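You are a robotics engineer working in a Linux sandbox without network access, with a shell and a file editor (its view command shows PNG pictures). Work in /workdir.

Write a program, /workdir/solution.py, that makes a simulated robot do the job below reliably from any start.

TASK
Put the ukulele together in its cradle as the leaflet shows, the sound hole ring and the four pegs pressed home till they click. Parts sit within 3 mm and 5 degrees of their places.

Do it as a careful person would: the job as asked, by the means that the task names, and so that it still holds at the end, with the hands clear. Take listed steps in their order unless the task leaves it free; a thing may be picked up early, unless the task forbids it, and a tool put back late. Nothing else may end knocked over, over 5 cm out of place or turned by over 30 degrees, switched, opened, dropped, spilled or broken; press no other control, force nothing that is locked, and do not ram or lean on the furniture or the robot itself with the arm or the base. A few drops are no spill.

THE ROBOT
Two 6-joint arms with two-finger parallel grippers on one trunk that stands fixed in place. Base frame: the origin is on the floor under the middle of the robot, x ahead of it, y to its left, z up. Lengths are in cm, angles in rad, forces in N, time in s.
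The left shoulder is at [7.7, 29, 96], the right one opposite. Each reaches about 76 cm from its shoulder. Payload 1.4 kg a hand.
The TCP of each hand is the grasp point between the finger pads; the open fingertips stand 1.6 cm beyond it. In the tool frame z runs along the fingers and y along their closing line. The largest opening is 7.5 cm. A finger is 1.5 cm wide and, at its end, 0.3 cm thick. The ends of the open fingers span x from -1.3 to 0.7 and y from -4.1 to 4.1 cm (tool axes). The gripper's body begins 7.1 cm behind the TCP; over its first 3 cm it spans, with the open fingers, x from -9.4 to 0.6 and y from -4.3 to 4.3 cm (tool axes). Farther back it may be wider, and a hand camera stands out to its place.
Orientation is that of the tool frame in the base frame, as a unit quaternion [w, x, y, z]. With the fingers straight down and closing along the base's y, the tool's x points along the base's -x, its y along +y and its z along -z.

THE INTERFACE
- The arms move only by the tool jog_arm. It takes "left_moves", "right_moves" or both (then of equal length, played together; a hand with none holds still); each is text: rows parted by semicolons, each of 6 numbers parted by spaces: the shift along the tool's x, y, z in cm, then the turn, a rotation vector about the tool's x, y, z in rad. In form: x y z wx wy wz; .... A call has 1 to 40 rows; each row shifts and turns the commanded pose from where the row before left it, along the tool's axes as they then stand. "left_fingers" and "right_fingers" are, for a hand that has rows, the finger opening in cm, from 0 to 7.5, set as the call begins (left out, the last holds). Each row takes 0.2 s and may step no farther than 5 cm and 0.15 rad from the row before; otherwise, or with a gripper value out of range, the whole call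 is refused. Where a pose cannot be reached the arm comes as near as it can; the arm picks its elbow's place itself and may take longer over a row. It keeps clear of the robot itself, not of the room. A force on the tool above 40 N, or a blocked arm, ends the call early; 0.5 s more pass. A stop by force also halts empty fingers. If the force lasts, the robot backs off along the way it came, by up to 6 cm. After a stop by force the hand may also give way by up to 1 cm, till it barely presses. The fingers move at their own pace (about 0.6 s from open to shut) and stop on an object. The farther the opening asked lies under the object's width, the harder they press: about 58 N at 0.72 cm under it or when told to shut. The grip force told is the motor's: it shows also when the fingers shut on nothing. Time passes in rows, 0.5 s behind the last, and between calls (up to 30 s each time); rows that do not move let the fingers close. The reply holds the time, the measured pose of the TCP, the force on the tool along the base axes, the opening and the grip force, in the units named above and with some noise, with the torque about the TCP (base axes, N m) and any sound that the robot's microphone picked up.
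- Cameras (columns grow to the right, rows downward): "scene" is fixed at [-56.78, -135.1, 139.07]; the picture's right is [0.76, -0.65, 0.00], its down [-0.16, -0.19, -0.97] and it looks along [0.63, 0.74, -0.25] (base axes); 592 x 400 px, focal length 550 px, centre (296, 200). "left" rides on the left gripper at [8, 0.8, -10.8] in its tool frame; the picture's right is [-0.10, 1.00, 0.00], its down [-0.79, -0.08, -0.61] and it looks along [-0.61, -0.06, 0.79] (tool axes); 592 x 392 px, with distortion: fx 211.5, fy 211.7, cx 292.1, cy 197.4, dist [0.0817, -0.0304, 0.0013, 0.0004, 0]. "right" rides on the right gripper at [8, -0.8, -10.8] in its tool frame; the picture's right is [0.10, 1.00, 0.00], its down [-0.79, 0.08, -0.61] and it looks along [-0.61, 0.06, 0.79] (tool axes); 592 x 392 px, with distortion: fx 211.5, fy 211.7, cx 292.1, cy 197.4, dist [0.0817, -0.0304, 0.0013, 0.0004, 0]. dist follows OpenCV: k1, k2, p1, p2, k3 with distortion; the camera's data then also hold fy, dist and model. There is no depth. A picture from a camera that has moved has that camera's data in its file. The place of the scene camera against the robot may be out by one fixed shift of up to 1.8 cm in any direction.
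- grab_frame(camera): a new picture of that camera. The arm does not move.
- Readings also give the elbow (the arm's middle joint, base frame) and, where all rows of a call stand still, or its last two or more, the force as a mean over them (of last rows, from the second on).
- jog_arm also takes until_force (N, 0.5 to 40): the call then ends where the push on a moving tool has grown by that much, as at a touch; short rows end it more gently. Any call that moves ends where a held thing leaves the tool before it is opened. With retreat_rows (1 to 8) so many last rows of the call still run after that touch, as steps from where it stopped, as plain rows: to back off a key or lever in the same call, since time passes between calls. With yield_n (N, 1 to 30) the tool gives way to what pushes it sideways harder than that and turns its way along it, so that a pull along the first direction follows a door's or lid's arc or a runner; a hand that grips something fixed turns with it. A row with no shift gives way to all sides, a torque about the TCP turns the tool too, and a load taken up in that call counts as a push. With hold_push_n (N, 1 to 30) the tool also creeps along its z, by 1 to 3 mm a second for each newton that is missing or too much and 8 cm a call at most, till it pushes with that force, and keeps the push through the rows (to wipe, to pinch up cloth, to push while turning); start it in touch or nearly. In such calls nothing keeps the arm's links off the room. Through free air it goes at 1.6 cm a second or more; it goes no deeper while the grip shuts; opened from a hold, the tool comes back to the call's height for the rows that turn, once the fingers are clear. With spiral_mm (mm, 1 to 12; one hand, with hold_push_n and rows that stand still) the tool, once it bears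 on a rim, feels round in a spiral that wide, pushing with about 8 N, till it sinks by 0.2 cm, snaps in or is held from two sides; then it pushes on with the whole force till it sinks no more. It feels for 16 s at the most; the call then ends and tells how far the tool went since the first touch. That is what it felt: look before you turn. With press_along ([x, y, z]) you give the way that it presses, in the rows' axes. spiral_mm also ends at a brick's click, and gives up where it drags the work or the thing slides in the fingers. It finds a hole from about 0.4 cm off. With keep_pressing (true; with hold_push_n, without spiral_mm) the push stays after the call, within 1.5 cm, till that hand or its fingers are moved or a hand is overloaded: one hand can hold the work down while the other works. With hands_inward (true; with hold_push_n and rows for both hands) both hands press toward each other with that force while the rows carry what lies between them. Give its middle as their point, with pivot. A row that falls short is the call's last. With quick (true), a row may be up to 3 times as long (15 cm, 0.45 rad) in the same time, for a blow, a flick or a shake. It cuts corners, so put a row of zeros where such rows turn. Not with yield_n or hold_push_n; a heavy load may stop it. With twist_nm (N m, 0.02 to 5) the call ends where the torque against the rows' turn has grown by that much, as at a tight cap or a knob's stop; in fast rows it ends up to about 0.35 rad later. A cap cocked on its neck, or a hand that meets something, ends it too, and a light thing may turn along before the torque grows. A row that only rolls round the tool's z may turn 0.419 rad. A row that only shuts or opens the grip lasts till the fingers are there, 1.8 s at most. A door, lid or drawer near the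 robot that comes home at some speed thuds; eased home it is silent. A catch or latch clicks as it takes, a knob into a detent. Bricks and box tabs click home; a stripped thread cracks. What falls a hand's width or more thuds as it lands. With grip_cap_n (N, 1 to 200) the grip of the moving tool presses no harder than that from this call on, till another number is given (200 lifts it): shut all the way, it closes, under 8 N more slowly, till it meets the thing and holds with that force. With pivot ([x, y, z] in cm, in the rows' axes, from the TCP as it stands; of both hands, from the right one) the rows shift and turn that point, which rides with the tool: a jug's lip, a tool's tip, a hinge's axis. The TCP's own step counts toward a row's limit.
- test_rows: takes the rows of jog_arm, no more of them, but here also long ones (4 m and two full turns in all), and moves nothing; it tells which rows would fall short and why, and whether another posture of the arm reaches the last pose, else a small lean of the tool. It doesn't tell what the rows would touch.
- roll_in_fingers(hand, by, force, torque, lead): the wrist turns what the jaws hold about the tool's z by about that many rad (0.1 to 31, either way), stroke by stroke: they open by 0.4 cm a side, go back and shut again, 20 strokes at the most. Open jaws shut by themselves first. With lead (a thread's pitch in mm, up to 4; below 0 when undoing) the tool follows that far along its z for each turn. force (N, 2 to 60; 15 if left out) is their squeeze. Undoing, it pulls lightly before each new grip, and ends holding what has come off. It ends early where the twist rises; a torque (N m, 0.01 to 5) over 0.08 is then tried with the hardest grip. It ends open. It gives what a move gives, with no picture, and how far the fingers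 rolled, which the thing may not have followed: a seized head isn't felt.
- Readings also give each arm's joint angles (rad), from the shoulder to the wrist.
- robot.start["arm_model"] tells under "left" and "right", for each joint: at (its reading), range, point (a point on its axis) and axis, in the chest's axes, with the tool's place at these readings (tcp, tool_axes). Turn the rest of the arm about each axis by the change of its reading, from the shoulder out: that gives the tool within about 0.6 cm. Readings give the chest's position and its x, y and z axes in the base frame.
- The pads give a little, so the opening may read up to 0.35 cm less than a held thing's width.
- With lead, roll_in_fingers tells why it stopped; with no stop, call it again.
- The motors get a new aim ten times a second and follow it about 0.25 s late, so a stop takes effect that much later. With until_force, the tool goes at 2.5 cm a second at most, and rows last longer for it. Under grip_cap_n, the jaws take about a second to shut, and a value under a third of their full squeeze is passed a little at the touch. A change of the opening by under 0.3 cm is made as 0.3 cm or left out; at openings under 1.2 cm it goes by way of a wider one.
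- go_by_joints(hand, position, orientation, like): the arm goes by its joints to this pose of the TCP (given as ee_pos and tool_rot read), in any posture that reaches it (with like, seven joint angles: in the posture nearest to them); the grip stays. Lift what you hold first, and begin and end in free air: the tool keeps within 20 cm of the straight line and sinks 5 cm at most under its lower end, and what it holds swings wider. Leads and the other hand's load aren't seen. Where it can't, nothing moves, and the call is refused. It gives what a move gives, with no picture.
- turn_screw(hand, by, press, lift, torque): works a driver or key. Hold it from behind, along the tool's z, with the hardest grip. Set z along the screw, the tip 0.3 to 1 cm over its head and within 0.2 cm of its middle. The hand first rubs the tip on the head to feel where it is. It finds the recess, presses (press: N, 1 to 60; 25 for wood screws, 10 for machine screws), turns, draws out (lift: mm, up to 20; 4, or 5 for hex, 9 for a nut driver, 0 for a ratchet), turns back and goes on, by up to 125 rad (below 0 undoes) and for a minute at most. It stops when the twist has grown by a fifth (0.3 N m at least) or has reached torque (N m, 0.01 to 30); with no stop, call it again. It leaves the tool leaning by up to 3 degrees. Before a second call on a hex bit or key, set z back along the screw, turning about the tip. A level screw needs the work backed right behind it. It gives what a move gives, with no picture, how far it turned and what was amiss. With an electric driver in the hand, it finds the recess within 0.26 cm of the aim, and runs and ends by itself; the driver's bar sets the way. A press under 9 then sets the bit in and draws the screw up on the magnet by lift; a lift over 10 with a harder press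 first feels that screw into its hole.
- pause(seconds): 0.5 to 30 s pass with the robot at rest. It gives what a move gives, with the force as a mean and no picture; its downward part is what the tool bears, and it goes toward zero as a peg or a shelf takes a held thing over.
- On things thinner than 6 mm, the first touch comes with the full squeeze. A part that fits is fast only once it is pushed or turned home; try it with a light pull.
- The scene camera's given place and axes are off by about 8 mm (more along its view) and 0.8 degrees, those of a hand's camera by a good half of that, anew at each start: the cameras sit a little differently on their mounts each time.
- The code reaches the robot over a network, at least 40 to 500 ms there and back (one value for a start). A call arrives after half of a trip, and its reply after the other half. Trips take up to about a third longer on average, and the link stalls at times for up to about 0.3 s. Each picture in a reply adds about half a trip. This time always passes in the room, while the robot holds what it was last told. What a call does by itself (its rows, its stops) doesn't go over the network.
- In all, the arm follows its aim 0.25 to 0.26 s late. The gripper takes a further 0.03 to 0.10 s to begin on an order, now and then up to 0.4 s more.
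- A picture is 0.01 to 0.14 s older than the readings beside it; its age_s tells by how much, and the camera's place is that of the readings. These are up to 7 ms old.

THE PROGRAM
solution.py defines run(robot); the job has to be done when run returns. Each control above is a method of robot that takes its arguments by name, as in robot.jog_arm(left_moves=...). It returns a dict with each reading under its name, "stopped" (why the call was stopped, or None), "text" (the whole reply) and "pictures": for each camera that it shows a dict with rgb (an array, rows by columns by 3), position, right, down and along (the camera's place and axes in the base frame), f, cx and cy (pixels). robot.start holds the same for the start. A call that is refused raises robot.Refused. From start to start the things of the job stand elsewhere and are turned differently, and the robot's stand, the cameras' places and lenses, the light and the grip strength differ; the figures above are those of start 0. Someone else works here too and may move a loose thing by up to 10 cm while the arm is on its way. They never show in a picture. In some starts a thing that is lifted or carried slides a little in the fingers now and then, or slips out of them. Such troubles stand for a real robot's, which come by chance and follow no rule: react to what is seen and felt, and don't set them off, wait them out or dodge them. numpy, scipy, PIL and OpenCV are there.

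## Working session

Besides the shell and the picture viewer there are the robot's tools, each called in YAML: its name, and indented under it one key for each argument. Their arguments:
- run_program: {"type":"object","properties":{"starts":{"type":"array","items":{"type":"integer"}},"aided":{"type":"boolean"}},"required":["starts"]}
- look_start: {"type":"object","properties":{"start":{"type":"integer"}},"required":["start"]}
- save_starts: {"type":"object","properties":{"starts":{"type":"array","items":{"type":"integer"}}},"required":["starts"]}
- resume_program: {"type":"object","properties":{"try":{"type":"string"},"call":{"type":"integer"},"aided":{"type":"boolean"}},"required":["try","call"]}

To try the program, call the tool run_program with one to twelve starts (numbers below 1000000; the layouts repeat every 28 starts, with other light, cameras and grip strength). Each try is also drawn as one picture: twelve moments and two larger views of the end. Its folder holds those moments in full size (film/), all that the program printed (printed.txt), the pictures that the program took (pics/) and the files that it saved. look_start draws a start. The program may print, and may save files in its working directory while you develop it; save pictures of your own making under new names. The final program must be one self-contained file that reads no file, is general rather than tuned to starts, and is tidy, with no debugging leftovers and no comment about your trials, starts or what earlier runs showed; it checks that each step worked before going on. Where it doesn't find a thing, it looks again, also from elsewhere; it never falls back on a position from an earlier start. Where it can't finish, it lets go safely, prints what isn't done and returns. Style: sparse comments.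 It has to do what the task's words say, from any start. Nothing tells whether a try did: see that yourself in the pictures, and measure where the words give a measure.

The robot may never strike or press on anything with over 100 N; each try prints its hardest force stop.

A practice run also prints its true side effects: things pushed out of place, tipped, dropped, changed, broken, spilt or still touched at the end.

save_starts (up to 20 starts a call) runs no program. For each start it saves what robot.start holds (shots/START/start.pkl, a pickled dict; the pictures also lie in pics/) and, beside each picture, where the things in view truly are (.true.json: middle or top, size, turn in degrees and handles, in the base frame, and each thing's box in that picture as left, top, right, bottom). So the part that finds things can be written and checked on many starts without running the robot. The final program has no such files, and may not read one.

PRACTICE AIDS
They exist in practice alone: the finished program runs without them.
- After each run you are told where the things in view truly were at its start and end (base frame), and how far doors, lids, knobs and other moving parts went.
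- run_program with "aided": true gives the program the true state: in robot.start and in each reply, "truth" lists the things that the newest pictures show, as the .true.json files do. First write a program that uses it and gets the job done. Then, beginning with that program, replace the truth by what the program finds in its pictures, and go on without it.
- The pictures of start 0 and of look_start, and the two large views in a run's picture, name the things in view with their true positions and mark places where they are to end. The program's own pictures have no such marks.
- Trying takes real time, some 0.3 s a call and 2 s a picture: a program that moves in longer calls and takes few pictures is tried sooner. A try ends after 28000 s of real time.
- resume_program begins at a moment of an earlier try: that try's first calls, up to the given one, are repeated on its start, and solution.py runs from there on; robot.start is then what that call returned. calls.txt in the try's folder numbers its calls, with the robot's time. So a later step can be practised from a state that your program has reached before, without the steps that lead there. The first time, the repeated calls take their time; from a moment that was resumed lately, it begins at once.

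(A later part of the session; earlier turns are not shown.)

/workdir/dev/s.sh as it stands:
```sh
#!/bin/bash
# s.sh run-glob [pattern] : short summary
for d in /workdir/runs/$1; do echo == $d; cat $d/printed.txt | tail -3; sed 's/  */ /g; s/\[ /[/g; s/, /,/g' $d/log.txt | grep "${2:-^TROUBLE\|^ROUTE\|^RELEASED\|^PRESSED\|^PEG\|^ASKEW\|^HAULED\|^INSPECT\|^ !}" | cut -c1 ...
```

```bash
cd /workdir/dev; ./s.sh '036*' '^TROUBLE\|^PEG\|^ASKEW\|^CHECKPOINT\|^RELEASED\|^poked\|^ !' 200
```

```text
== /workdir/runs/036_start1
CHECKPOINT 1 done 0 call 13 pics 5 t 79
CHECKPOINT 2 done 0 call 77 pics 9 t 165
CHECKPOINT 3 done 0 call 80 pics 10 t 173
poked 3.86 [0.13 -0.03 3.86 -0.01 0.48 -0.08] T[52.0,-13.5,82.7] y-92.0 t1 T[52.0,-13.5,82.7] y-92.0 t1
poked 3.15 [-0.10 -0.15 3.16 -0.30 -0.42 -0.66] T[51.9,-13.5,82.0] y-92.0 t1 T[51.9,-13.5,82.0] y-92.0 t1
RELEASED neck False T[52.0,-13.5,78.7] y-92.0 t0 T[52.0,-13.5,78.7] y-92.0 t0
CHECKPOINT 4 done 1 call 157 pics 19 t 259
TROUBLE fill the fretboard does not go in
RELEASED fretboard False T[52.2,-6.6,80.8] y-91.0 t0 T[52.1,-13.5,78.7] y-91.0 t0
CHECKPOINT 5 done 2 call 359 pics 35 t 444
RELEASED nut False T[51.8,-17.3,80.8] y88.0 t0 T[52.1,-13.5,78.7] y-92.0 t0
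CHECKPOINT 6 done 3 call 437 pics 46 t 537
RELEASED ring False T[52.8,9.2,80.7] y118.0 t10 T[52.1,-13.5,78.7] y-92.0 t0
RELEASED ring False T[52.8,9.3,80.4] y117.0 t0 T[52.1,-13.5,78.7] y-92.0 t0
 ! heard: snap
RELEASED ring True T[52.8,9.3,80.3] y118.0 t0 T[52.1,-13.5,78.7] y-92.0 t0
CHECKPOINT 7 done 4 call 553 pics 60 t 685
RELEASED bridge False T[53.0,17.9,81.0] y-92.0 t0 T[52.1,-13.5,78.7] y-92.0 t0
CHECKPOINT 8 done 5 call 593 pics 66 t 729
TROUBLE fill the saddle does not go in
RELEASED saddle False T[53.0,17.5,81.4] y89.0 t0 T[52.1,-13.5,78.7] y-92.0 t0
CHECKPOINT 9 done 6 call 810 pics 82 t 991
poked 2.88 [-2.88 -0.06 -0.04 0.01 1.00 -1.66] T[48.2,-20.1,79.7] y-92.0 t88 T[52.6,-13.4,78.7] y-90.0 t0
PEG False T[48.4,-20.3,79.7] y-90.0 t87 T[52.7,-13.4,78.7] y-90.0 t0
 ! stopped in row 2 (right hand): the arm was blocked; the commanded pose is now the measured one
TROUBLE fill the right arm was stopped: stopped in row 2 (right hand): the arm was blocked; the commanded pose is now the measured one
 ! left hand out of reach,approached as far as the arm can: row 2 (row 2: joint 4,6 at its end (1 is at the shoulder); short by 1.6 cm and 0.035 rad)
TROUBLE fill the left arm was stopped: out of reach
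TROUBLE fill the peg lies otherwise than planned
== /workdir/runs/036_start12
CHECKPOINT 1 done 0 call 13 pics 5 t 80
CHECKPOINT 2 done 0 call 65 pics 9 t 155
CHECKPOINT 3 done 0 call 101 pics 14 t 190
poked 3.19 [-0.05 -0.11 3.19 0.11 0.24 -0.31] T[52.3,-23.9,81.6] y-92.0 t2 T[52.3,-23.9,81.6] y-92.0 t2
RELEASED neck False T[52.5,-24.0,78.7] y-92.0 t0 T[52.5,-24.0,78.7] y-92.0 t0
CHECKPOINT 4 done 1 call 160 pics 21 t 264
RELEASED fretboard False T[52.8,-17.1,80.8] y-92.0 t0 T[52.5,-24.0,78.7] y-92.0 t0
CHECKPOINT 5 done 2 call 221 pics 27 t 321
RELEASED nut False T[52.3,-27.8,80.8] y-92.0 t0 T[52.5,-23.9,78.7] y-92.0 t0
CHECKPOINT 6 done 3 call 303 pics 38 t 404
RELEASED ring False T[53.4,-1.3,80.4] y-62.0 t0 T[52.5,-23.9,78.7] y-92.0 t0
 ! heard: snap
RELEASED ring True T[53.4,-1.3,80.3] y-62.0 t0 T[52.5,-23.9,78.7] y-92.0 t0
CHECKPOINT 7 done 4 call 383 pics 45 t 498
RELEASED bridge False T[53.8,7.4,81.0] y-93.0 t0 T[52.6,-24.0,78.7] y-92.0 t0
CHECKPOINT 8 done 5 call 458 pics 52 t 580
RELEASED saddle False T[53.5,7.0,81.7] y-92.0 t6 T[52.6,-24.0,78.7] y-92.0 t0
CHECKPOINT 9 done 6 call 521 pics 58 t 653
poked 2.87 [-2.88 -0.13 -0.14 -0.15 1.27 -1.76] T[48.3,-30.6,79.6] y-93.0 t88 T[52.9,-23.9,78.7] y-91.0 t0
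 ! heard: snap
PEG True T[51.2,-30.8,79.5] y-90.0 t90 T[52.9,-23.9,78.6] y-91.0 t0
RELEASED peg True T[51.2,-30.7,79.6] y-90.0 t90 T[52.9,-23.9,78.7] y-91.0 t0
CHECKPOINT 10 done 7 call 605 pics 65 t 797
poked 2.92 [-2.92 0.00 -0.14 -0.03 2.32 -0.69] T[48.3,-34.9,79.6] y-92.0 t89 T[52.9,-23.9,78.7] y-91.0 t0
 ! stopped in row 2 (right hand): the arm was blocked; the commanded pose is now the measured one
TROUBLE fill the right arm was stopped: stopped in row 2 (right hand): the arm was blocked; the commanded pose is now the measured one
 ! left hand out of reach,approached as far as the arm can: row 1 (row 1: joint 4 at its end (1 is at the shoulder); short by 0.9 cm and 0.035 rad)
TROUBLE fill the left arm was stopped: out of reach
 ! stopped in row 2 (left hand): the arm was blocked (hand on something outside); the commanded pose is now the measured one
TROUBLE fill the left arm was stopped: stopped in row 2 (left hand): the arm was blocked (hand on something outside); the commanded pose is now the measured one
 ! heard: snap
PEG True T[51.2,-30.7,79.3] y-90.0 t90 T[52.9,-23.9,78.5] y-90.0 t1
RELEASED peg True T[51.0,-34.9,79.6] y-91.0 t90 T[52.8,-23.9,78.7] y-91.0 t0
CHECKPOINT 11 done 8 call 804 pics 78 t 1131
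poked 1.55 [-1.55 0.12 -0.02 -0.04 3.46 -0.53] T[49.4,-34.7,79.8] y-94.0 t90 T[51.8,-23.9,78.8] y-94.0 t1
 ! stopped in row 2 (right hand): the arm was blocked; the commanded pose is now the measured one
TROUBLE fill the right arm was stopped: stopped in row 2 (right hand): the arm was blocked; the commanded pose is now the measured one
 ! left hand out of reach,approached as far as the arm can: row 1 (row 1: joint 4 at its end (1 is at the shoulder); short by 2.1 cm and 0.07 rad)
TROUBLE fill the left arm was stopped: out of reach
== /workdir/runs/036_start13
CHECKPOINT 1 done 0 call 54 pics 22 t 178
CHECKPOINT 2 done 0 call 54 pics 22 t 178
CHECKPOINT 3 done 0 call 54 pics 22 t 178
poked 3.96 [0.01 0.03 3.95 0.85 -0.03 0.33] T[48.3,-3.0,82.3] y-89.0 t2 T[48.3,-3.0,82.3] y-89.0 t2
poked 3.89 [-0.05 -0.06 3.90 -0.28 -0.40 -0.55] T[48.0,-3.2,82.4] y-90.0 t1 T[48.0,-3.2,82.4] y-90.0 t1
poked 3.97 [0.07 -0.07 3.98 -0.19 -0.34 0.01] T[48.3,-3.2,82.6] y-89.0 t1 T[48.3,-3.2,82.6] y-89.0 t1
poked 3.99 [-0.21 0.07 3.99 -0.03 0.01 0.10] T[48.0,-3.0,82.5] y-89.0 t1 T[48.0,-3.0,82.5] y-89.0 t1
poked 4.05 [0.07 0.21 4.04 0.36 -0.16 -0.24] T[48.2,-2.9,82.5] y-90.0 t2 T[48.2,-2.9,82.5] y-90.0 t2
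poked 3.51 [-0.07 -0.15 3.51 0.20 0.04 -0.04] T[48.1,-3.2,81.9] y-90.0 t2 T[48.1,-3.2,81.9] y-90.0 t2
RELEASED neck False T[48.1,-3.2,78.7] y-89.0 t0 T[48.1,-3.2,78.7] y-89.0 t0
CHECKPOINT 4 done 1 call 200 pics 39 t 349
RELEASED fretboard False T[48.0,3.7,80.8] y-89.0 t0 T[48.1,-3.3,78.7] y-89.0 t0
CHECKPOINT 5 done 2 call 241 pics 45 t 392
RELEASED nut False T[48.1,-7.4,81.1] y-89.0 t0 T[48.1,-3.2,78.7] y-90.0 t0
RELEASED nut False T[47.8,-7.0,80.8] y-90.0 t0 T[48.2,-3.1,78.7] y-90.0 t0
RELEASED nut False T[47.8,-7.1,81.0] y-91.0 t21 T[47.8,-3.2,78.7] y-91.0 t0
CHECKPOINT 6 done 3 call 467 pics 66 t 697
RELEASED ring False T[48.0,19.5,80.4] y21.0 t0 T[47.8,-3.2,78.7] y-91.0 t0
 ! heard: snap
RELEASED ring True T[47.9,19.5,80.3] y20.0 t0 T[47.8,-3.2,78.7] y-91.0 t0
CHECKPOINT 7 done 4 call 531 pics 73 t 782
RELEASED bridge False T[47.9,28.2,81.0] y-89.0 t0 T[47.8,-3.2,78.7] y-91.0 t0
CHECKPOINT 8 done 5 call 576 pics 79 t 849
RELEASED saddle False T[47.9,27.7,81.4] y90.0 t0 T[47.8,-3.2,78.7] y-91.0 t0
CHECKPOINT 9 done 6 call 623 pics 85 t 909
poked 4.61 [-4.60 0.40 -0.06 0.02 1.04 -1.67] T[42.6,-9.6,79.6] y-90.0 t88 T[48.5,-3.2,78.7] y-88.0 t0
poked 4.65 [-4.65 0.07 -0.31 -0.50 2.00 0.30] T[42.6,-10.1,79.4] y-88.0 t87 T[48.5,-3.2,78.7] y-88.0 t0
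poked 4.90 [-4.90 -0.04 -0.54 -0.26 1.58 0.06] T[42.3,-10.2,79.1] y-88.0 t87 T[48.5,-3.2,78.7] y-88.0 t0
poked 4.74 [-4.75 -0.06 -0.52 -0.77 2.08 0.22] T[42.5,-10.3,79.2] y-88.0 t87 T[48.5,-3.2,78.7] y-88.0 t0
poked 4.61 [-4.60 0.13 -0.49 -0.49 1.24 0.17] T[42.7,-10.0,79.1] y-88.0 t88 T[48.5,-3.2,78.7] y-88.0 t0
poked 4.81 [-4.80 0.21 -0.41 -0.40 1.75 0.04] T[42.4,-10.0,79.3] y-88.0 t87 T[48.5,-3.2,78.7] y-88.0 t0
TROUBLE fill the peg does not go in
poked 4.70 [-4.70 -0.18 -0.24 -0.86 1.36 0.07] T[42.7,-10.3,79.3] y-88.0 t89 T[48.5,-3.2,78.7] y-88.0 t0
poked 4.72 [-4.72 0.03 -0.26 -0.06 1.57 0.58] T[42.7,-10.1,79.2] y-88.0 t89 T[48.5,-3.2,78.7] y-88.0 t0
poked 3.26 [-3.26 -0.08 -0.00 -0.46 0.80 0.74] T[44.2,-10.2,79.5] y-88.0 t90 T[48.6,-3.2,78.7] y-88.0 t0
 ! heard: snap
PEG True T[47.1,-10.0,79.4] y-89.0 t90 T[48.6,-3.2,78.6] y-88.0 t0
RELEASED peg True T[47.0,-10.0,79.5] y-89.0 t90 T[48.5,-3.2,78.7] y-89.0 t0
CHECKPOINT 10 done 7 call 860 pics 114 t 1207
poked 2.86 [-2.86 0.07 -0.09 0.42 2.12 0.07] T[44.5,-14.4,79.7] y-88.0 t88 T[48.6,-3.2,78.7] y-88.0 t0
 ! heard: snap
PEG True T[47.2,-10.1,79.5] y-88.0 t90 T[48.6,-3.2,78.6] y-88.0 t0
RELEASED peg True T[47.2,-10.1,79.5] y-88.0 t90 T[48.6,-3.2,78.7] y-88.0 t0
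CHECKPOINT 11 done 8 call 943 pics 121 t 1351
poked 1.77 [-1.77 0.14 -0.00 -0.47 4.56 -0.41] T[51.9,-12.1,79.8] y92.0 t89 T[47.6,-3.2,78.7] y-91.0 t0
PEG False T[51.7,-12.3,79.8] y89.0 t84 T[47.5,-3.3,78.7] y-92.0 t0
PEG False T[51.4,-12.4,80.0] y88.0 t86 T[47.4,-3.3,78.8] y-92.0 t1
PEG False T[51.5,-12.4,80.0] y88.0 t86 T[47.3,-3.3,78.8] y-92.0 t0
RELEASED peg False T[45.7,-10.1,79.6] y-92.0 t90 T[47.5,-3.3,78.7] y-92.0 t0
 ! heard: snap
PEG True T[45.4,-14.3,79.6] y-92.0 t90 T[47.4,-3.3,78.7] y-92.0 t0
RELEASED peg True T[48.8,-12.3,79.6] y88.0 t90 T[47.5,-3.3,78.7] y-92.0 t0
CHECKPOINT 12 done 9 call 1133 pics 135 t 1761
poked 2.83 [-2.83 0.01 0.14 0.31 1.54 0.45] T[51.4,-16.6,79.6] y89.0 t89 T[47.4,-3.4,78.7] y-92.0 t0
PEG False T[51.3,-16.7,80.0] y88.0 t85 T[47.4,-3.4,78.8] y-92.0 t0
PEG False T[51.2,-16.7,80.0] y88.0 t86 T[47.3,-3.4,78.8] y-92.0 t0
 ! stopped in row 2 (right hand): the arm was blocked; the commanded pose is now the measured one
TROUBLE fill the right arm was stopped: stopped in row 2 (right hand): the arm was blocked; the commanded pose is now the measured one
 ! left hand out of reach,approached as far as the arm can: row 1 (row 1: the arm can't take that pose from this posture; short by 0.7 cm and 0.017 rad)
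TROUBLE fill the left arm was stopped: out of reach
TROUBLE fill there is no free way for the left hand
TROUBLE fill there is no free way for the left hand
== /workdir/runs/036_start14
CHECKPOINT 1 done 0 call 17 pics 7 t 93
CHECKPOINT 2 done 0 call 131 pics 16 t 250
CHECKPOINT 3 done 0 call 131 pics 16 t 250
poked 3.70 [0.02 -0.16 3.70 0.03 0.03 -0.05] T[52.3,-8.9,82.4] y-93.0 t0 T[52.3,-8.9,82.4] y-93.0 t0
RELEASED neck False T[52.3,-9.0,78.7] y-93.0 t0 T[52.3,-9.0,78.7] y-93.0 t0
CHECKPOINT 4 done 1 call 185 pics 23 t 304
RELEASED fretboard False T[52.6,-2.3,81.3] y-93.0 t13 T[52.4,-9.0,78.7] y-93.0 t0
CHECKPOINT 5 done 2 call 230 pics 29 t 350
TROUBLE fill a pose is out of reach of the left arm
RELEASED nut False T[52.0,-12.9,81.0] y86.0 t49 T[52.4,-8.9,78.7] y-93.0 t0
CHECKPOINT 6 done 3 call 454 pics 45 t 616
RELEASED ring False T[53.6,13.7,80.4] y-63.0 t0 T[52.5,-8.9,78.7] y-93.0 t0
 ! heard: snap
RELEASED ring True T[53.6,13.7,80.3] y-63.0 t0 T[52.5,-8.9,78.7] y-93.0 t0
CHECKPOINT 7 done 4 call 563 pics 53 t 752
RELEASED bridge False T[54.0,22.4,81.0] y-93.0 t0 T[52.5,-8.9,78.7] y-93.0 t0
CHECKPOINT 8 done 5 call 601 pics 59 t 796
RELEASED saddle False T[54.0,22.0,81.4] y87.0 t0 T[52.5,-8.9,78.7] y-93.0 t0
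CHECKPOINT 9 done 6 call 642 pics 65 t 842
poked 2.76 [-2.76 -0.13 -0.02 -0.04 0.62 -1.37] T[48.2,-15.5,79.6] y-93.0 t88 T[52.8,-8.9,78.7] y-91.0 t0
 ! heard: snap
PEG True T[51.0,-15.7,79.6] y-91.0 t89 T[52.8,-8.9,78.6] y-91.0 t0
RELEASED peg True T[51.0,-15.7,79.6] y-91.0 t90 T[52.8,-8.9,78.7] y-92.0 t0
CHECKPOINT 10 done 7 call 718 pics 72 t 978
poked 2.75 [-2.75 0.05 -0.14 0.02 1.75 -0.08] T[48.1,-19.8,79.7] y-92.0 t88 T[52.8,-8.9,78.7] y-91.0 t0
 ! heard: snap
PEG True T[51.1,-15.7,79.2] y-91.0 t90 T[52.9,-8.9,78.4] y-91.0 t1
RELEASED peg True T[51.0,-15.7,79.6] y-91.0 t90 T[52.8,-8.9,78.7] y-91.0 t0
CHECKPOINT 11 done 8 call 804 pics 79 t 1099
poked 2.44 [-2.41 0.27 1.30 0.02 -18.23 -0.14] T[48.9,-19.7,80.1] y-95.0 t90 T[51.5,-8.8,79.0] y-95.0 t1
PEG False T[49.6,-15.5,79.6] y-94.0 t90 T[51.7,-8.8,78.7] y-94.0 t0
 ! stopped in row 2 (right hand): the arm was blocked (hand on something outside); the commanded pose is now the measured one
TROUBLE fill the right arm was stopped: stopped in row 2 (right hand): the arm was blocked (hand on something outside); the commanded pose is now the measured one
 ! left hand out of reach,approached as far as the arm can: row 1 (row 1: joint 2 at its end (1 is at the shoulder); short by 0.8 cm and 0.017 rad)
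TROUBLE fill the left arm was stopped: out of reach
TROUBLE fill a pose is out of reach of the left arm
TROUBLE fill row 1 steps farther than a row can; nothing moved
```

```bash
cd /workdir/dev; sed 's/  */ /g; s/\[ /[/g; s/, /,/g' ../runs/036_start1/log.txt | awk '/^CHECKPOINT 9/{f=1} f' | cut -c1-190 | head -120
```

```text
CHECKPOINT 9 done 6 call 810 pics 82 t 991
ROUTE peg 0.15 right lean/tilt [0.00 0.00] [-6.43 0.00 1.20] [-6.59 -48.02 1.58] True
travel left (np.int64(4),0,0) [-31.04 27.64 24.26]
travel right (np.int64(4),0,0) [-6.56 -50.80 8.28]
look right 0.84 520 [-0.43 -0.11 -0.04 -0.01 -0.73 0.01] neck 0.00 0 peg 0.92 73 peg 0.89 60 peg 0.95 76 peg 0.86 65
 snap 81
look right 0.86 588 [-0.02 -0.01 -0.04 0.01 -0.06 0.10] neck 1.00 4 peg 0.97 80 peg 0.94 60 peg 0.95 84 peg 0.88 72
 snap 82
 adv 1.49 0 [-0.01 0.02 -0.00] [-0.12 -0.30 -0.62] T[52.1,-13.5,78.7] y-92.0 t0
 adv 1.18 0.45 [0.04 -0.09 0.00] [0.06 0.16 0.18] T[52.1,-13.5,78.7] y-92.0 t0
 adv 0.69 0.45 [0.07 0.00 -0.00] [-0.03 -0.13 -0.11] T[52.1,-13.5,78.7] y-92.0 t0
 adv 0.21 0.45 [0.02 0.02 -0.00] [0.12 -0.04 -0.06] T[52.1,-13.5,78.7] y-92.0 t0
 adv 0.08 0.21 [-0.00 0.03 -0.00] [0.21 -0.03 -0.08] T[52.1,-13.5,78.7] y-92.0 t0
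 adv -0.20 0.15 [-0.05 0.00 0.00] [-0.11 0.15 0.17] T[52.1,-13.5,78.7] y-92.0 t0
gripped peg 1.90 1.82 [-0.03 0.10 -0.15 -0.27 -0.13 -0.04]
look right 0.84 552 [-0.08 -0.03 0.06 -0.00 -0.02 -0.19] neck 1.00 12 peg 0.96 80 peg 0.91 75 peg 0.92 85 peg 0.77 61
 held [0.00 -0.09 0.02 0.00 -0.13 -0.66] [-6.76 -47.76 4.14] [0.16 0.37] T[44.6,-35.1,79.2] y-1.0 t90 T[52.1,-13.5,78.7] y-92.0 t0
 snap 83
travel right (np.int64(4),0,0) [-10.20 -32.87 6.08]
look right 0.87 653 [-0.17 -0.30 -0.02 0.50 -0.22 0.04] body 0.82 73 neck 0.87 110 peg 0.90 60 peg 0.96 68 peg 1.00 22 peg 0.79 61
 held [-0.01 0.02 0.04 0.00 -0.39 0.12] [-7.29 -33.26 4.78] [0.48 -0.93] T[44.5,-20.4,79.7] y-92.0 t90 T[52.1,-13.5,78.7] y-92.0 t0
 snap 84
look right 0.85 692 [0.02 0.03 -0.02 0.01 0.03 -0.09] body 0.87 75 neck 0.84 117 peg 0.86 64 peg 0.96 77 peg 1.00 27 peg 0.87 60
 held [0.00 0.01 0.06 0.00 -0.49 0.08] [-6.16 -32.87 4.77] [0.37 0.02] T[45.7,-20.0,79.7] y-92.0 t90 T[52.1,-13.5,78.7] y-92.0 t0
 snap 85
poke [-0.00 0.00 0.00] T[45.7,-20.0,79.6] y-92.0 t89 T[52.1,-13.5,78.7] y-92.0 t0
 adv 3.87 0 [0.00 -0.02 0.03] [0.08 -0.06 0.31] T[45.7,-20.0,79.6] y-92.0 t89 T[52.1,-13.5,78.7] y-92.0 t0
 adv 3.47 0.35 [0.00 -0.07 0.01] [-0.09 -0.10 0.29] T[46.1,-20.0,79.6] y-92.0 t89 T[52.1,-13.5,78.7] y-92.0 t0
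 adv 3.20 0.35 [0.00 -0.10 0.05] [-0.07 0.13 0.34] T[46.4,-20.1,79.7] y-92.0 t89 T[52.1,-13.5,78.7] y-92.0 t0
 adv 2.85 0.35 [0.00 -0.11 0.01] [-0.06 -0.08 -0.06] T[46.7,-20.1,79.6] y-92.0 t89 T[52.1,-13.5,78.7] y-92.0 t0
 adv 2.37 0.35 [0.00 -0.08 0.02] [0.32 0.10 0.05] T[47.2,-20.1,79.6] y-92.0 t89 T[52.2,-13.4,78.7] y-91.0 t0
 adv 2.22 0.35 [0.00 -0.02 -0.01] [0.28 0.26 -0.06] T[47.3,-20.1,79.6] y-92.0 t89 T[52.2,-13.4,78.7] y-91.0 t0
 adv 1.84 0.35 [-0.00 0.02 0.03] [-0.18 0.20 0.03] T[47.7,-20.1,79.6] y-92.0 t89 T[52.3,-13.4,78.7] y-91.0 t0
 adv 1.78 0.35 [0.00 -0.04 0.01] [0.07 0.44 -0.22] T[47.8,-20.1,79.6] y-92.0 t88 T[52.3,-13.4,78.7] y-91.0 t0
 adv 1.65 0.70 [0.00 -0.09 -0.04] [0.15 0.66 0.13] T[47.8,-20.1,79.6] y-92.0 t88 T[52.4,-13.4,78.6] y-91.0 t0
 adv 1.39 0.35 [0.00 -0.10 -0.08] [0.40 0.48 0.02] T[48.1,-20.1,79.5] y-92.0 t88 T[52.6,-13.4,78.6] y-90.0 t0
 adv 1.30 0.35 [0.00 -0.06 -0.01] [0.34 0.53 0.02] T[48.2,-20.1,79.6] y-92.0 t88 T[52.6,-13.4,78.6] y-90.0 t0
 adv 1.29 0.70 [0.00 -0.05 0.00] [-0.00 0.81 0.05] T[48.2,-20.1,79.7] y-92.0 t88 T[52.6,-13.4,78.7] y-90.0 t0
look right 0.84 782 [0.04 0.10 0.03 -0.01 -0.12 -0.01] body 0.96 66 neck 0.79 166 peg 0.94 68 peg 0.96 86 peg 0.93 59 peg 0.84 50
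 held [-0.00 0.02 0.02 0.03 -0.16 0.12] [-3.70 -32.89 4.77] [-1.27 -0.02] T[48.2,-20.1,79.7] y-92.0 t88 T[52.6,-13.4,78.7] y-90.0 t0
 snap 86
poked 2.88 [-2.88 -0.06 -0.04 0.01 1.00 -1.66] T[48.2,-20.1,79.7] y-92.0 t88 T[52.6,-13.4,78.7] y-90.0 t0
touch left 1.39 [0.41 -0.34 -0.85]
travel left (np.int64(4),0,0) [0.71 -17.00 9.98]
look left 0.56 246 [0.06 -0.06 -0.01 0.04 0.09 -0.26] body 0.36 86 neck 0.49 147
 snap 87
 adv 0.86 0 [-0.04 -0.05 0.00] [0.30 0.10 0.06] T[52.6,-13.4,78.7] y-90.0 t0
 adv 0.38 0.30 [-0.05 0.07 0.00] [-0.18 0.11 -0.14] T[52.6,-13.4,78.7] y-90.0 t0
 adv 0.11 0.30 [-0.11 0.04 0.00] [0.06 0.33 -0.03] T[52.6,-13.4,78.7] y-90.0 t0
 adv 0.10 0.30 [0.19 -0.15 0.00] [-0.01 -0.41 0.12] T[52.6,-13.4,78.7] y-90.0 t0
 adv 0.06 0.60 [0.17 -0.16 0.00] [0.00 -0.58 0.01] T[52.6,-13.4,78.7] y-90.0 t0
 press l 2.46 -0.00 [0.54 -0.39 0.00] [-1.05 -1.35 0.30] T[52.6,-13.4,78.7] y-90.0 t0
 press l 4.73 -0.13 [0.48 -0.35 0.00] [-0.92 -1.30 0.33] T[52.6,-13.4,78.7] y-90.0 t0
 press l 7.08 -0.21 [0.46 -0.38 0.00] [-0.97 -1.21 0.27] T[52.6,-13.4,78.7] y-90.0 t0
 press l 9.43 -0.30 [0.40 -0.39 0.00] [-1.02 -1.01 0.31] T[52.6,-13.4,78.7] y-90.0 t0
 press r 0.85 -0.05 [0.00 -0.06 -0.06] [-0.32 1.22 -0.44] T[48.2,-20.2,79.7] y-90.0 t88 T[52.6,-13.4,78.7] y-90.0 t0
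 press r 1.65 -0.12 [0.00 -0.08 -0.02] [-0.49 1.57 -0.57] T[48.2,-20.2,79.7] y-90.0 t87 T[52.6,-13.4,78.7] y-90.0 t0
 press r 2.52 -0.13 [0.00 -0.10 -0.04] [-0.51 1.64 -0.47] T[48.2,-20.2,79.7] y-90.0 t87 T[52.6,-13.4,78.7] y-90.0 t0
 press r 3.35 -0.17 [0.00 -0.13 -0.02] [-0.60 1.50 -0.59] T[48.2,-20.2,79.7] y-90.0 t87 T[52.6,-13.4,78.7] y-90.0 t0
 press r 4.17 -0.21 [0.01 -0.16 0.01] [-0.58 1.56 -0.54] T[48.2,-20.2,79.7] y-90.0 t87 T[52.6,-13.4,78.7] y-90.0 t0
 press r 5.00 -0.26 [0.01 -0.17 0.02] [-0.59 1.57 -0.55] T[48.2,-20.2,79.7] y-90.0 t87 T[52.6,-13.4,78.7] y-90.0 t0
 press r 5.88 -0.26 [0.01 -0.20 -0.00] [-0.73 1.66 -0.55] T[48.2,-20.2,79.7] y-90.0 t87 T[52.7,-13.4,78.7] y-90.0 t0
 press r 6.72 -0.30 [0.01 -0.23 0.02] [-0.74 1.60 -0.59] T[48.2,-20.2,79.7] y-90.0 t87 T[52.7,-13.4,78.7] y-90.0 t0
 press r 7.56 -0.33 [0.01 -0.24 0.04] [-0.72 1.51 -0.49] T[48.2,-20.3,79.7] y-90.0 t87 T[52.7,-13.4,78.7] y-90.0 t0
 press r 8.39 -0.37 [0.01 -0.24 0.05] [-0.73 1.44 -0.44] T[48.2,-20.3,79.7] y-90.0 t87 T[52.7,-13.4,78.7] y-90.0 t0
 press r 9.22 -0.41 [0.01 -0.25 0.06] [-0.71 1.33 -0.45] T[48.2,-20.3,79.7] y-90.0 t87 T[52.7,-13.4,78.7] y-90.0 t0
 press r 10.04 -0.46 [0.01 -0.28 0.08] [-0.71 1.27 -0.49] T[48.3,-20.3,79.8] y-90.0 t87 T[52.7,-13.4,78.7] y-90.0 t0
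 press r 10.86 -0.51 [0.01 -0.28 0.09] [-0.76 1.43 -0.39] T[48.3,-20.3,79.8] y-90.0 t87 T[52.7,-13.4,78.7] y-90.0 t0
 press r 11.55 -0.67 [0.01 -0.29 0.12] [-0.65 1.11 -0.24] T[48.4,-20.3,79.8] y-90.0 t87 T[52.7,-13.4,78.7] y-90.0 t0
 press r 12.33 -0.75 [0.01 -0.31 0.10] [-0.76 1.13 -0.24] T[48.5,-20.3,79.8] y-90.0 t87 T[52.7,-13.4,78.7] y-90.0 t0
 press r 13.09 -0.85 [0.01 -0.32 0.12] [-0.80 1.21 -0.26] T[48.6,-20.3,79.8] y-90.0 t87 T[52.7,-13.4,78.7] y-90.0 t0
PEG False T[48.4,-20.3,79.7] y-90.0 t87 T[52.7,-13.4,78.7] y-90.0 t0
look right 0.79 808 [-0.05 -0.08 -0.02 -0.04 -0.10 0.08] body 0.59 75 neck 0.82 170 peg 0.93 69 peg 0.98 87 peg 0.93 61 peg 0.85 49
 held [-0.00 0.03 0.02 0.03 -0.19 0.23] [-3.45 -33.02 4.82] [-2.79 -0.28] T[48.4,-20.3,79.7] y-90.0 t87 T[52.7,-13.4,78.7] y-90.0 t0
 snap 88
 press r 0.87 0.02 [0.00 -0.10 -0.07] [-0.36 1.62 -0.29] T[48.2,-20.3,79.7] y-90.0 t87 T[52.7,-13.4,78.6] y-90.0 t0
 press r 1.75 0.01 [0.00 -0.14 -0.01] [-0.52 1.71 -0.28] T[48.2,-20.3,79.7] y-90.0 t87 T[52.7,-13.4,78.7] y-90.0 t0
 press r 2.60 -0.02 [0.01 -0.16 0.00] [-0.52 1.74 -0.32] T[48.2,-20.3,79.7] y-90.0 t87 T[52.7,-13.4,78.7] y-90.0 t0
 press r 3.41 -0.08 [0.01 -0.19 0.04] [-0.57 1.85 -0.36] T[48.3,-20.3,79.7] y-90.0 t86 T[52.7,-13.4,78.7] y-90.0 t0
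 press r 4.29 -0.09 [0.01 -0.22 0.02] [-0.65 1.91 -0.37] T[48.3,-20.3,79.7] y-90.0 t86 T[52.7,-13.4,78.7] y-90.0 t0
 press r 5.12 -0.14 [0.01 -0.24 0.04] [-0.61 1.81 -0.41] T[48.3,-20.3,79.7] y-90.0 t86 T[52.7,-13.4,78.7] y-90.0 t0
 press r 5.93 -0.20 [0.01 -0.26 0.07] [-0.71 1.74 -0.41] T[48.3,-20.3,79.7] y-90.0 t86 T[52.7,-13.4,78.7] y-90.0 t0
 press r 6.80 -0.21 [0.01 -0.26 0.05] [-0.71 1.73 -0.41] T[48.3,-20.3,79.7] y-90.0 t86 T[52.7,-13.4,78.7] y-90.0 t0
 press r 7.65 -0.24 [0.01 -0.27 0.07] [-0.71 1.69 -0.36] T[48.3,-20.3,79.7] y-90.0 t86 T[52.7,-13.4,78.7] y-90.0 t0
 press r 8.55 -0.24 [0.01 -0.30 0.08] [-0.81 1.68 -0.36] T[48.3,-20.3,79.8] y-90.0 t86 T[52.7,-13.4,78.7] y-90.0 t0
 press r 9.36 -0.31 [0.01 -0.31 0.11] [-0.80 1.58 -0.26] T[48.3,-20.3,79.8] y-90.0 t86 T[52.7,-13.4,78.7] y-90.0 t0
 press r 10.21 -0.33 [0.01 -0.32 0.11] [-0.84 1.50 -0.26] T[48.3,-20.3,79.8] y-90.0 t86 T[52.7,-13.4,78.7] y-90.0 t0
 press r 11.02 -0.40 [0.01 -0.35 0.15] [-0.84 1.61 -0.33] T[48.4,-20.3,79.8] y-90.0 t86 T[52.7,-13.4,78.7] y-90.0 t0
 press r 11.85 -0.45 [0.02 -0.37 0.15] [-0.83 1.50 -0.36] T[48.4,-20.3,79.8] y-90.0 t86 T[52.8,-13.4,78.7] y-90.0 t0
 press r 12.69 -0.49 [0.02 -0.39 0.17] [-0.94 1.60 -0.24] T[48.4,-20.3,79.8] y-90.0 t86 T[52.8,-13.4,78.7] y-90.0 t0
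 press r 13.55 -0.52 [0.02 -0.41 0.18] [-1.00 1.72 -0.14] T[48.4,-20.3,79.9] y-90.0 t86 T[52.8,-13.4,78.7] y-90.0 t0
 ! stopped in row 2 (right hand): the arm was blocked; the commanded pose is now the measured one
TROUBLE fill the right arm was stopped: stopped in row 2 (right hand): the arm was blocked; the commanded pose is now the measured one
 ! left hand out of reach,approached as far as the arm can: row 2 (row 2: joint 4,6 at its end (1 is at the shoulder); short by 1.6 cm and 0.035 rad)
TROUBLE fill the left arm was stopped: out of reach
ROUTE peg 0.46 right lean/tilt [-37.50 0.00] [-6.87 0.00 1.26] [-3.49 -33.43 4.96] True
travel left (np.int64(4),0,0) [-31.06 27.56 24.22]
travel right (np.int64(4),0,0) [-9.65 -33.51 11.03]
look right 0.78 806 [0.28 0.04 -0.09 -0.29 0.35 -0.46] neck 0.71 210 peg 0.89 54 peg 0.83 66 peg 0.75 52
 snap 89
TROUBLE fill the peg lies otherwise than planned
```

```bash
cd /workdir/dev; cat x1.py | head -120; cat src/b_shapes.py | sed -n 1,200p | grep -n -i "peg\|HEAD\|cradle\|rest" 
```

```text
TRUTH['also']=('neck',)
n=job.parts[0]; n.T=job.seats[0].T@pose(turn=rot(YAW0*DEG*Z)); n.cov=n.doubt(.1,.5)
def expect(self, watched, old=Part.expect):
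    if self.riding and self.name=='peg':
        A = np.block([[self.T[:3, :3].T, self.T[:3, :3].T @ np.cross(np.eye(3), PADS - self.T[:3, 3])], [np.zeros((3, 3)), self.T[:3, :3].T]])
        self.cov = A @ spread((.05, .03, .03), (.4, .5, .4)) @ A.T
    else: old(self, watched)
Part.expect=expect
def insert(self, arm, seat, turn):
    part, neck = arm.held, seat.carrier
    goal = lambda: seat.T @ turn @ inv(part.T)
    probes = lambda: apply(part.T, seat.probes)
    left = lambda: arm.short_of(goal(), probes(), seat.way)
    sign=np.sign(seat.way[0])
    def aim(depth, pitch=.5):
        yaw=gap(self.seats[0].T, neck.T)[5]
        tip=seat.T[:3,3]-(seat.entry-depth)*seat.way
        R=rot((sign*1.*DEG-yaw)*Z)@rot(-sign*pitch*DEG*Y)@(seat.T@turn)[:3,:3]
        return pose(tip,R)@inv(part.T)
    self.travel(arm, aim(-1.5)); self.look(arm, part, neck)
    for attempt in range(4):
        arm.line(aim(-.45)); arm.settle(aim(-.45), probes(), seat.way, .1, 4); self.look(arm, part, neck)
        arm.settle(aim(-.35), probes(), seat.way, .04)
        log('GO', gap(seat.T@turn, arm.T@part.T)*(1,1,1,57,57,57), gap(self.seats[0].T, neck.T)[5]/DEG, truth(part))
        arm.heard=''
        way=(aim(0,0)@part.T)[:3,0]
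        T=moved(aim(0), 6.*way)
        arm.advance(moved(aim(0), 2.*way), probes(), way, 0, .35, patience=.5)
        break
    def depth():
        t={x['name']:x['centre'] for x in sorted(TRUTH['now'],key=lambda x:x['centre'][2])}
        return t['friction peg'][0]+3.65-(58+1.48*(t['ukulele neck'][0]-58)-2.3)
    log('DEPTH',depth())
    arm.advance(moved(aim(0), 3.*way), probes(), way, 0, .35, patience=.5)
    L=self.arms[0]; self.parking=True
    place=np.array([.7,-17.5,TOP])
    turns = np.array([leaning(a * DEG, lean * DEG) for a in range(-60, -20, 5) for lean in (24, 32, 40, 46, 52)])
    poses = np.array([pose(place - R @ TIP, R) for R in turns])
    cost = strain(L, [moved(poses, -1.5 * Z), moved(poses, 3 * Z)]) + 1.5 * (1 + turns[:, 2, 2])
    R=turns[cost.argmin()]; log('hold',cost.min(),R[:,2])
    self.travel(L, pose(place + 2.5 * Z - R @ TIP, R), 1.5)
    self.look(L)
    T=pose(place - R @ TIP, R)
    L.settle(moved(T, .9 * Z), TIP[None], -Z, .1, 4)
    L.advance(T, TIP[None], -Z, 3, .3, patience=.5)
    L.press(T, TIP, -Z, 9, 2.5, 1.6)
    point=probes()[0]
    T=pose(apply(arm.T,point),rot(1.*DEG*Z)@aim(0,0)[:3,:3])@pose(-point)
    try: seat.clicked=arm.press(T, point, way, 25, 4, .7)
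    finally:
        log('DEPTH',depth(),truth(part))
        self.look(arm, part, neck)
    arm.relax(); L.relax(); L.line(moved(L.T,3*Z))
Job.insert=insert
54:            ahead = np.roll(w, -1, 1)
55:            quads = np.stack([w[:-1], ahead[:-1], ahead[1:], w[1:]], 2)
59:            around = np.stack([w, ahead, np.r_[-cap, normals], np.r_[normals, cap]], 2)
128:HEAD_HALF = 2.3
129:PEG_HOLES = v(-21.08) + v(-2.12) * np.arange(4)
130:PEG_HOLE_Z = v(-0.91)
131:PEG_RESTS = -6.7 + 4.2 * np.arange(4)
155:def cradle_shape():
167:def peg_rests_shape():
170:    for x in PEG_RESTS:
196:    head = mirrored([(narrow, GROOVE[1]), (HEAD_HALF, v(-19.85)), (HEAD_HALF, v(-28.94)), (v(0.74), -30)])
198:    s.prism(head, -thick, 0, WOOD, mirrored([(half_slot - .25, y0), (half_slot, y0 - .25), (half_slot, y1 + .25), (half_slot - .25, y1)]))
199:    for k, y in enumerate(PEG_HOLES):
```

```bash
cd /workdir/dev; sed -n 105,268p src/b_shapes.py
```

```text
        if len(near) and len(front):
            corners = self.triangles[np.repeat(height < 0, self.counts)] - origin
            sides = np.cross(corners, np.roll(corners, -1, 1))
            volume = (sides[:, 0] * corners[:, 2]).sum(1)
            sign = np.where(abs(volume) > 1e-9, np.sign(volume), 0)
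            sides, d = (sides * sign[:, None, None]).astype(np.float32), rays[near].T.astype(np.float32)
            inside = (sides[:, 0] @ d >= 0) & (sides[:, 1] @ d >= 0) & (sides[:, 2] @ d >= 0)
            starts = np.cumsum(self.counts[front]) - self.counts[front]
            f, r = np.nonzero(np.add.reduceat(inside * sign.astype(np.int8)[:, None], starts, dtype=np.int8))
            f, r = front[f], near[r]
            t = abs(height[f] / ((self.normals[f] * rays[r]).sum(1) - 1e-12))
            order = np.argsort(-t)
            depth[r[order]], face[r[order]] = t[order], f[order]
        return depth, face


TOP = 5.6
TABLE_Z = -.9
SOUND_HOLE_Y = v(-3.54)
BRIDGE_PIN = (v(2.8), v(5.14))
NECK_PINS = (v(-3.31), v(-14.93))
NECK_DEPTH = v(4.15)
GROOVE = (v(-17.87), v(-18.47))
HEAD_HALF = 2.3
PEG_HOLES = v(-21.08) + v(-2.12) * np.arange(4)
PEG_HOLE_Z = v(-0.91)
PEG_RESTS = -6.7 + 4.2 * np.arange(4)


def board_shape():
    s = Shape().box(-22.5, 9.5, -54, 26, TABLE_Z, 0, TABLE).done()
    s.materials[1] = FELT
    return s


def table_shape():
    return Shape().box(-29, 50, -90, 60, TABLE_Z - 3, TABLE_Z, TABLE).done()


def body_shape():
    side = rounded(np.array([
        (.5, v(11.84)), (2, v(11.74)), (3.6, v(11.41)), (5, v(10.77)), (v(6.34), 9.8), (v(7.35), 8.4), (v(7.82), 6.8),
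        (v(7.98), 5.2), (v(7.63), 3.5), (v(7.05), 1.8), (v(6.25), 0), (v(5.39), -1.4), (v(5.1), -2.7), (v(5.49), -4.2),
        (v(5.79), -6), (v(6.13), -7.8), (v(5.81), -9.2), (v(5.2), -10.4), (4.1, v(-11.36)), (2.8, v(-11.9)), (2, -12)]))
    s = Shape().prism(mirrored(side), 0, TOP - NECK_DEPTH, WOOD)
    s.prism(mirrored(np.r_[side, [(v(0.79), -12), (v(1.19), v(-10.41))]]), TOP - NECK_DEPTH, TOP, WOOD)
    s.mark(level(circle(v(2.12), 0, SOUND_HOLE_Y, 24), TOP), Z, DARK)
    return s.pin(BRIDGE_PIN[0], BRIDGE_PIN[1], TOP).pin(-BRIDGE_PIN[0], BRIDGE_PIN[1], TOP).done()


def cradle_shape():
    s, height, radius = Shape(), v(2.12), v(0.73)
    for x, y in ((v(6.21), v(-2.2)), (v(5.64), v(-11.33)), (v(6.91), v(10.54))):
        s.prism(circle(radius, x, y), 0, height, MAPLE).prism(circle(radius, -x, y), 0, height, MAPLE)
    return s.done()


def crutch_shape(x, y0, y1, outer, inner, seat, top):
    outline = mirrored([(outer, 0), (outer, top), (inner, top), (inner, seat)]) + (x, 0)
    return Shape().loft([level(outline, y)[:, [0, 2, 1]] for y in (y0, y1)], MAPLE).done()


def peg_rests_shape():
    s, fork = Shape(), mirrored([(v(0.78), 0), (v(0.8), v(1.72)), (v(0.42), v(1.73)), (.3, 1.3)])
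    y0, y1, half, y2, y3, top = v(-45.2), v(-46.04), v(0.38), v(-49.93), v(-51.31), v(1.25)
    for x in PEG_RESTS:
        s.loft([level(fork + (x, 0), y)[:, [0, 2, 1]] for y in (y0, y1)], MAPLE)
        s.box(x - half, x + half, y3, y2, 0, top, MAPLE)
    return s.done()


def holder_shape(x, length):
    return Shape().box(x - length, x + length, 19.7, 21.3, 0, v(1.06), MAPLE).done()


def rails_shape():
    return Shape().box(-19.8, -16.2, 19, 20, 0, .8, MAPLE).box(-19.8, -16.2, 4, 5, 0, .8, MAPLE).done()


def neck_shape():
    """Origin: the middle of the shoulder's top edge."""
    def section(y, half, side, depth, foot, top=0.):
        return level(mirrored([(half, top), (half, -side), (.8 * half + .2 * foot, -.4 * side - .6 * depth), (foot, -depth)]), y)[:, [0, 2, 1]]

    wide, narrow, thick, floor = v(2.2), v(1.81), v(1.82), v(-0.32)
    half = lambda y: wide + (narrow - wide) * y / GROOVE[0]
    s = Shape().loft([section(0, wide, v(0.87), NECK_DEPTH, v(0.65)), section(-1.5, half(-1.5), v(0.56), NECK_DEPTH, v(0.9)),
                      section(-3.2, half(-3.2), v(0.66), v(1.53), v(0.9)), section(-5, half(-5), v(0.48), v(1.28), v(1)),
                      section(GROOVE[0], narrow, v(0.28), v(1.57), v(0.57))], WOOD)
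    s.prism(mirrored([(v(1.15), 1.5), (v(0.77), 0)]), -NECK_DEPTH, 0, WOOD)
    s.box(-narrow, narrow, GROOVE[1], GROOVE[0], -thick, floor, WOOD)
    head = mirrored([(narrow, GROOVE[1]), (HEAD_HALF, v(-19.85)), (HEAD_HALF, v(-28.94)), (v(0.74), -30)])
    half_slot, y0, y1 = v(1.19), v(-20.19), v(-28.37)
    s.prism(head, -thick, 0, WOOD, mirrored([(half_slot - .25, y0), (half_slot, y0 - .25), (half_slot, y1 + .25), (half_slot - .25, y1)]))
    for k, y in enumerate(PEG_HOLES):
        side = 1 if k % 2 else -1
        s.mark(level(circle(v(0.58), y, PEG_HOLE_Z), side * HEAD_HALF)[:, [2, 0, 1]], side * X, BRASS)
    return s.pin(0, NECK_PINS[0], 0).pin(0, NECK_PINS[1], 0).done()


def fretboard_shape():
    """Origin: on the underside, over the neck's origin."""
    end, top = v(-17.91), v(0.52)
    s = Shape().prism(mirrored([(v(2.26), end + 21), (v(1.78), end)]), 0, top, ROSE)
    for y in NECK_PINS:
        s.mark(level(circle(v(0.22), 0, y), top), Z, DARK)
    s.bold, half = sum(map(len, s.edges)), .07
    for y in v(-17.92) + v(34.57) * (1 - 2 ** (-np.arange(1, 16) / 12)):
        s.mark(level(rectangle(-1.75, 1.75, y - half, y + half), top + .04), Z, BONE)
    return s.done()


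def strip_shape(length, thickness, material):
    return Shape().box(-length / 2, length / 2, -thickness / 2, thickness / 2, 0, 1.1, material).done()


def ring_shape():
    """Origin: the middle of the flange's underside."""
    top, foot, inner = v(0.32), v(-0.78), circle(v(1.77), n=28)
    outside = [level(circle(r, n=28), z) for r, z in ((2.08, foot), (2.08, 0), (2.8, 0), (2.8, top))]
    s = Shape().loft(outside, BONE, [level(inner, foot), level(inner, top)])
    return s.mark(level(circle(v(2.37), n=28), top), Z, BLACK, level(circle(v(2.19), n=28), top)).done()


def bridge_shape():
    """Origin: on the underside, between the pin holes."""
    top, y0, y1 = v(0.8), v(-1.1), v(1.07)
    s = Shape().prism(mirrored([(3.25, y0), (3.4, y0 + .15), (3.4, y1 - .15), (3.25, y1)]), 0, top, ROSE)
    s.box(-v(2.22), v(2.14), v(0.3), v(1.03), top, v(0.91), CREAM)
    s.mark(level(rectangle(-v(2.25), v(2.23), v(-0.69), v(-0.33)), top), Z, DARK)
    for x in (-BRIDGE_PIN[0], BRIDGE_PIN[0]):
        s.mark(level(circle(v(0.22), x, 0), top), Z, DARK)
    return s.done()


def peg_shape():
    """Origin: the tip; the peg points along x."""
    turned = ((0, v(0.2)), (v(-0.27), v(0.29)), (v(-4.35), v(0.34)), (v(-4.38), v(0.53)), (v(-4.67), v(0.52)), (-5.1, v(0.41)))
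    s = Shape().loft([level(circle(r), x)[:, [2, 0, 1]] for x, r in turned], BLACK)
    button = mirrored([(v(0.43), v(-5.12)), (.95, v(-5.69)), (.95, v(-6.88)), (v(0.45), -7.3)])[:, ::-1]
    return s.prism(button, -v(0.31), v(0.32), BONE).done()


def finger_shape(side):
    """In the tool's axes, with the pad at y = 0."""
    cuts = ((v(1.49), v(0.62), v(-0.58), v(-0.01), v(0.26)), (v(-1.13), v(0.61), v(-2.84), v(0.05), v(0.73)), (-5.5, .6, v(-6.25), v(0.38), v(2.56)))
    return Shape().loft([level(rectangle(back, front, side * pad, side * thick), z) for z, front, back, pad, thick in cuts], HAND).done()


def palm_shape():
    s = Shape().box(-9.4, .9, -6.5, 6.5, -10, -6.25, HAND)
    return s.prism(circle(3.2, -4.4), -20, -10, HAND).done()


FIXTURES = dict(
    table=table_shape(), board=board_shape(), cradle=cradle_shape(),
    neck_rest=crutch_shape(0, v(-25.96), v(-28.05), v(2.93), v(2.41), v(3.79), v(4.92)),
    neck_stand=crutch_shape(-16.5, v(-31.99), v(-34.03), v(2.98), v(2.49), v(2.37), v(3.52)),
    peg_rests=peg_rests_shape(), nut_holder=holder_shape(-3.5, v(2.31)), saddle_holder=holder_shape(4, v(2.69)),
    rails=rails_shape())
SHAPES = dict(body=body_shape(), neck=neck_shape(), fretboard=fretboard_shape(), nut=strip_shape(3.6, v(0.51), BLACK),
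              ring=ring_shape(), bridge=bridge_shape(), saddle=strip_shape(4.4, v(0.3), BONE), peg=peg_shape())
FINGERS = {side: finger_shape(side) for side in (-1, 1)}
PALM = palm_shape()
```

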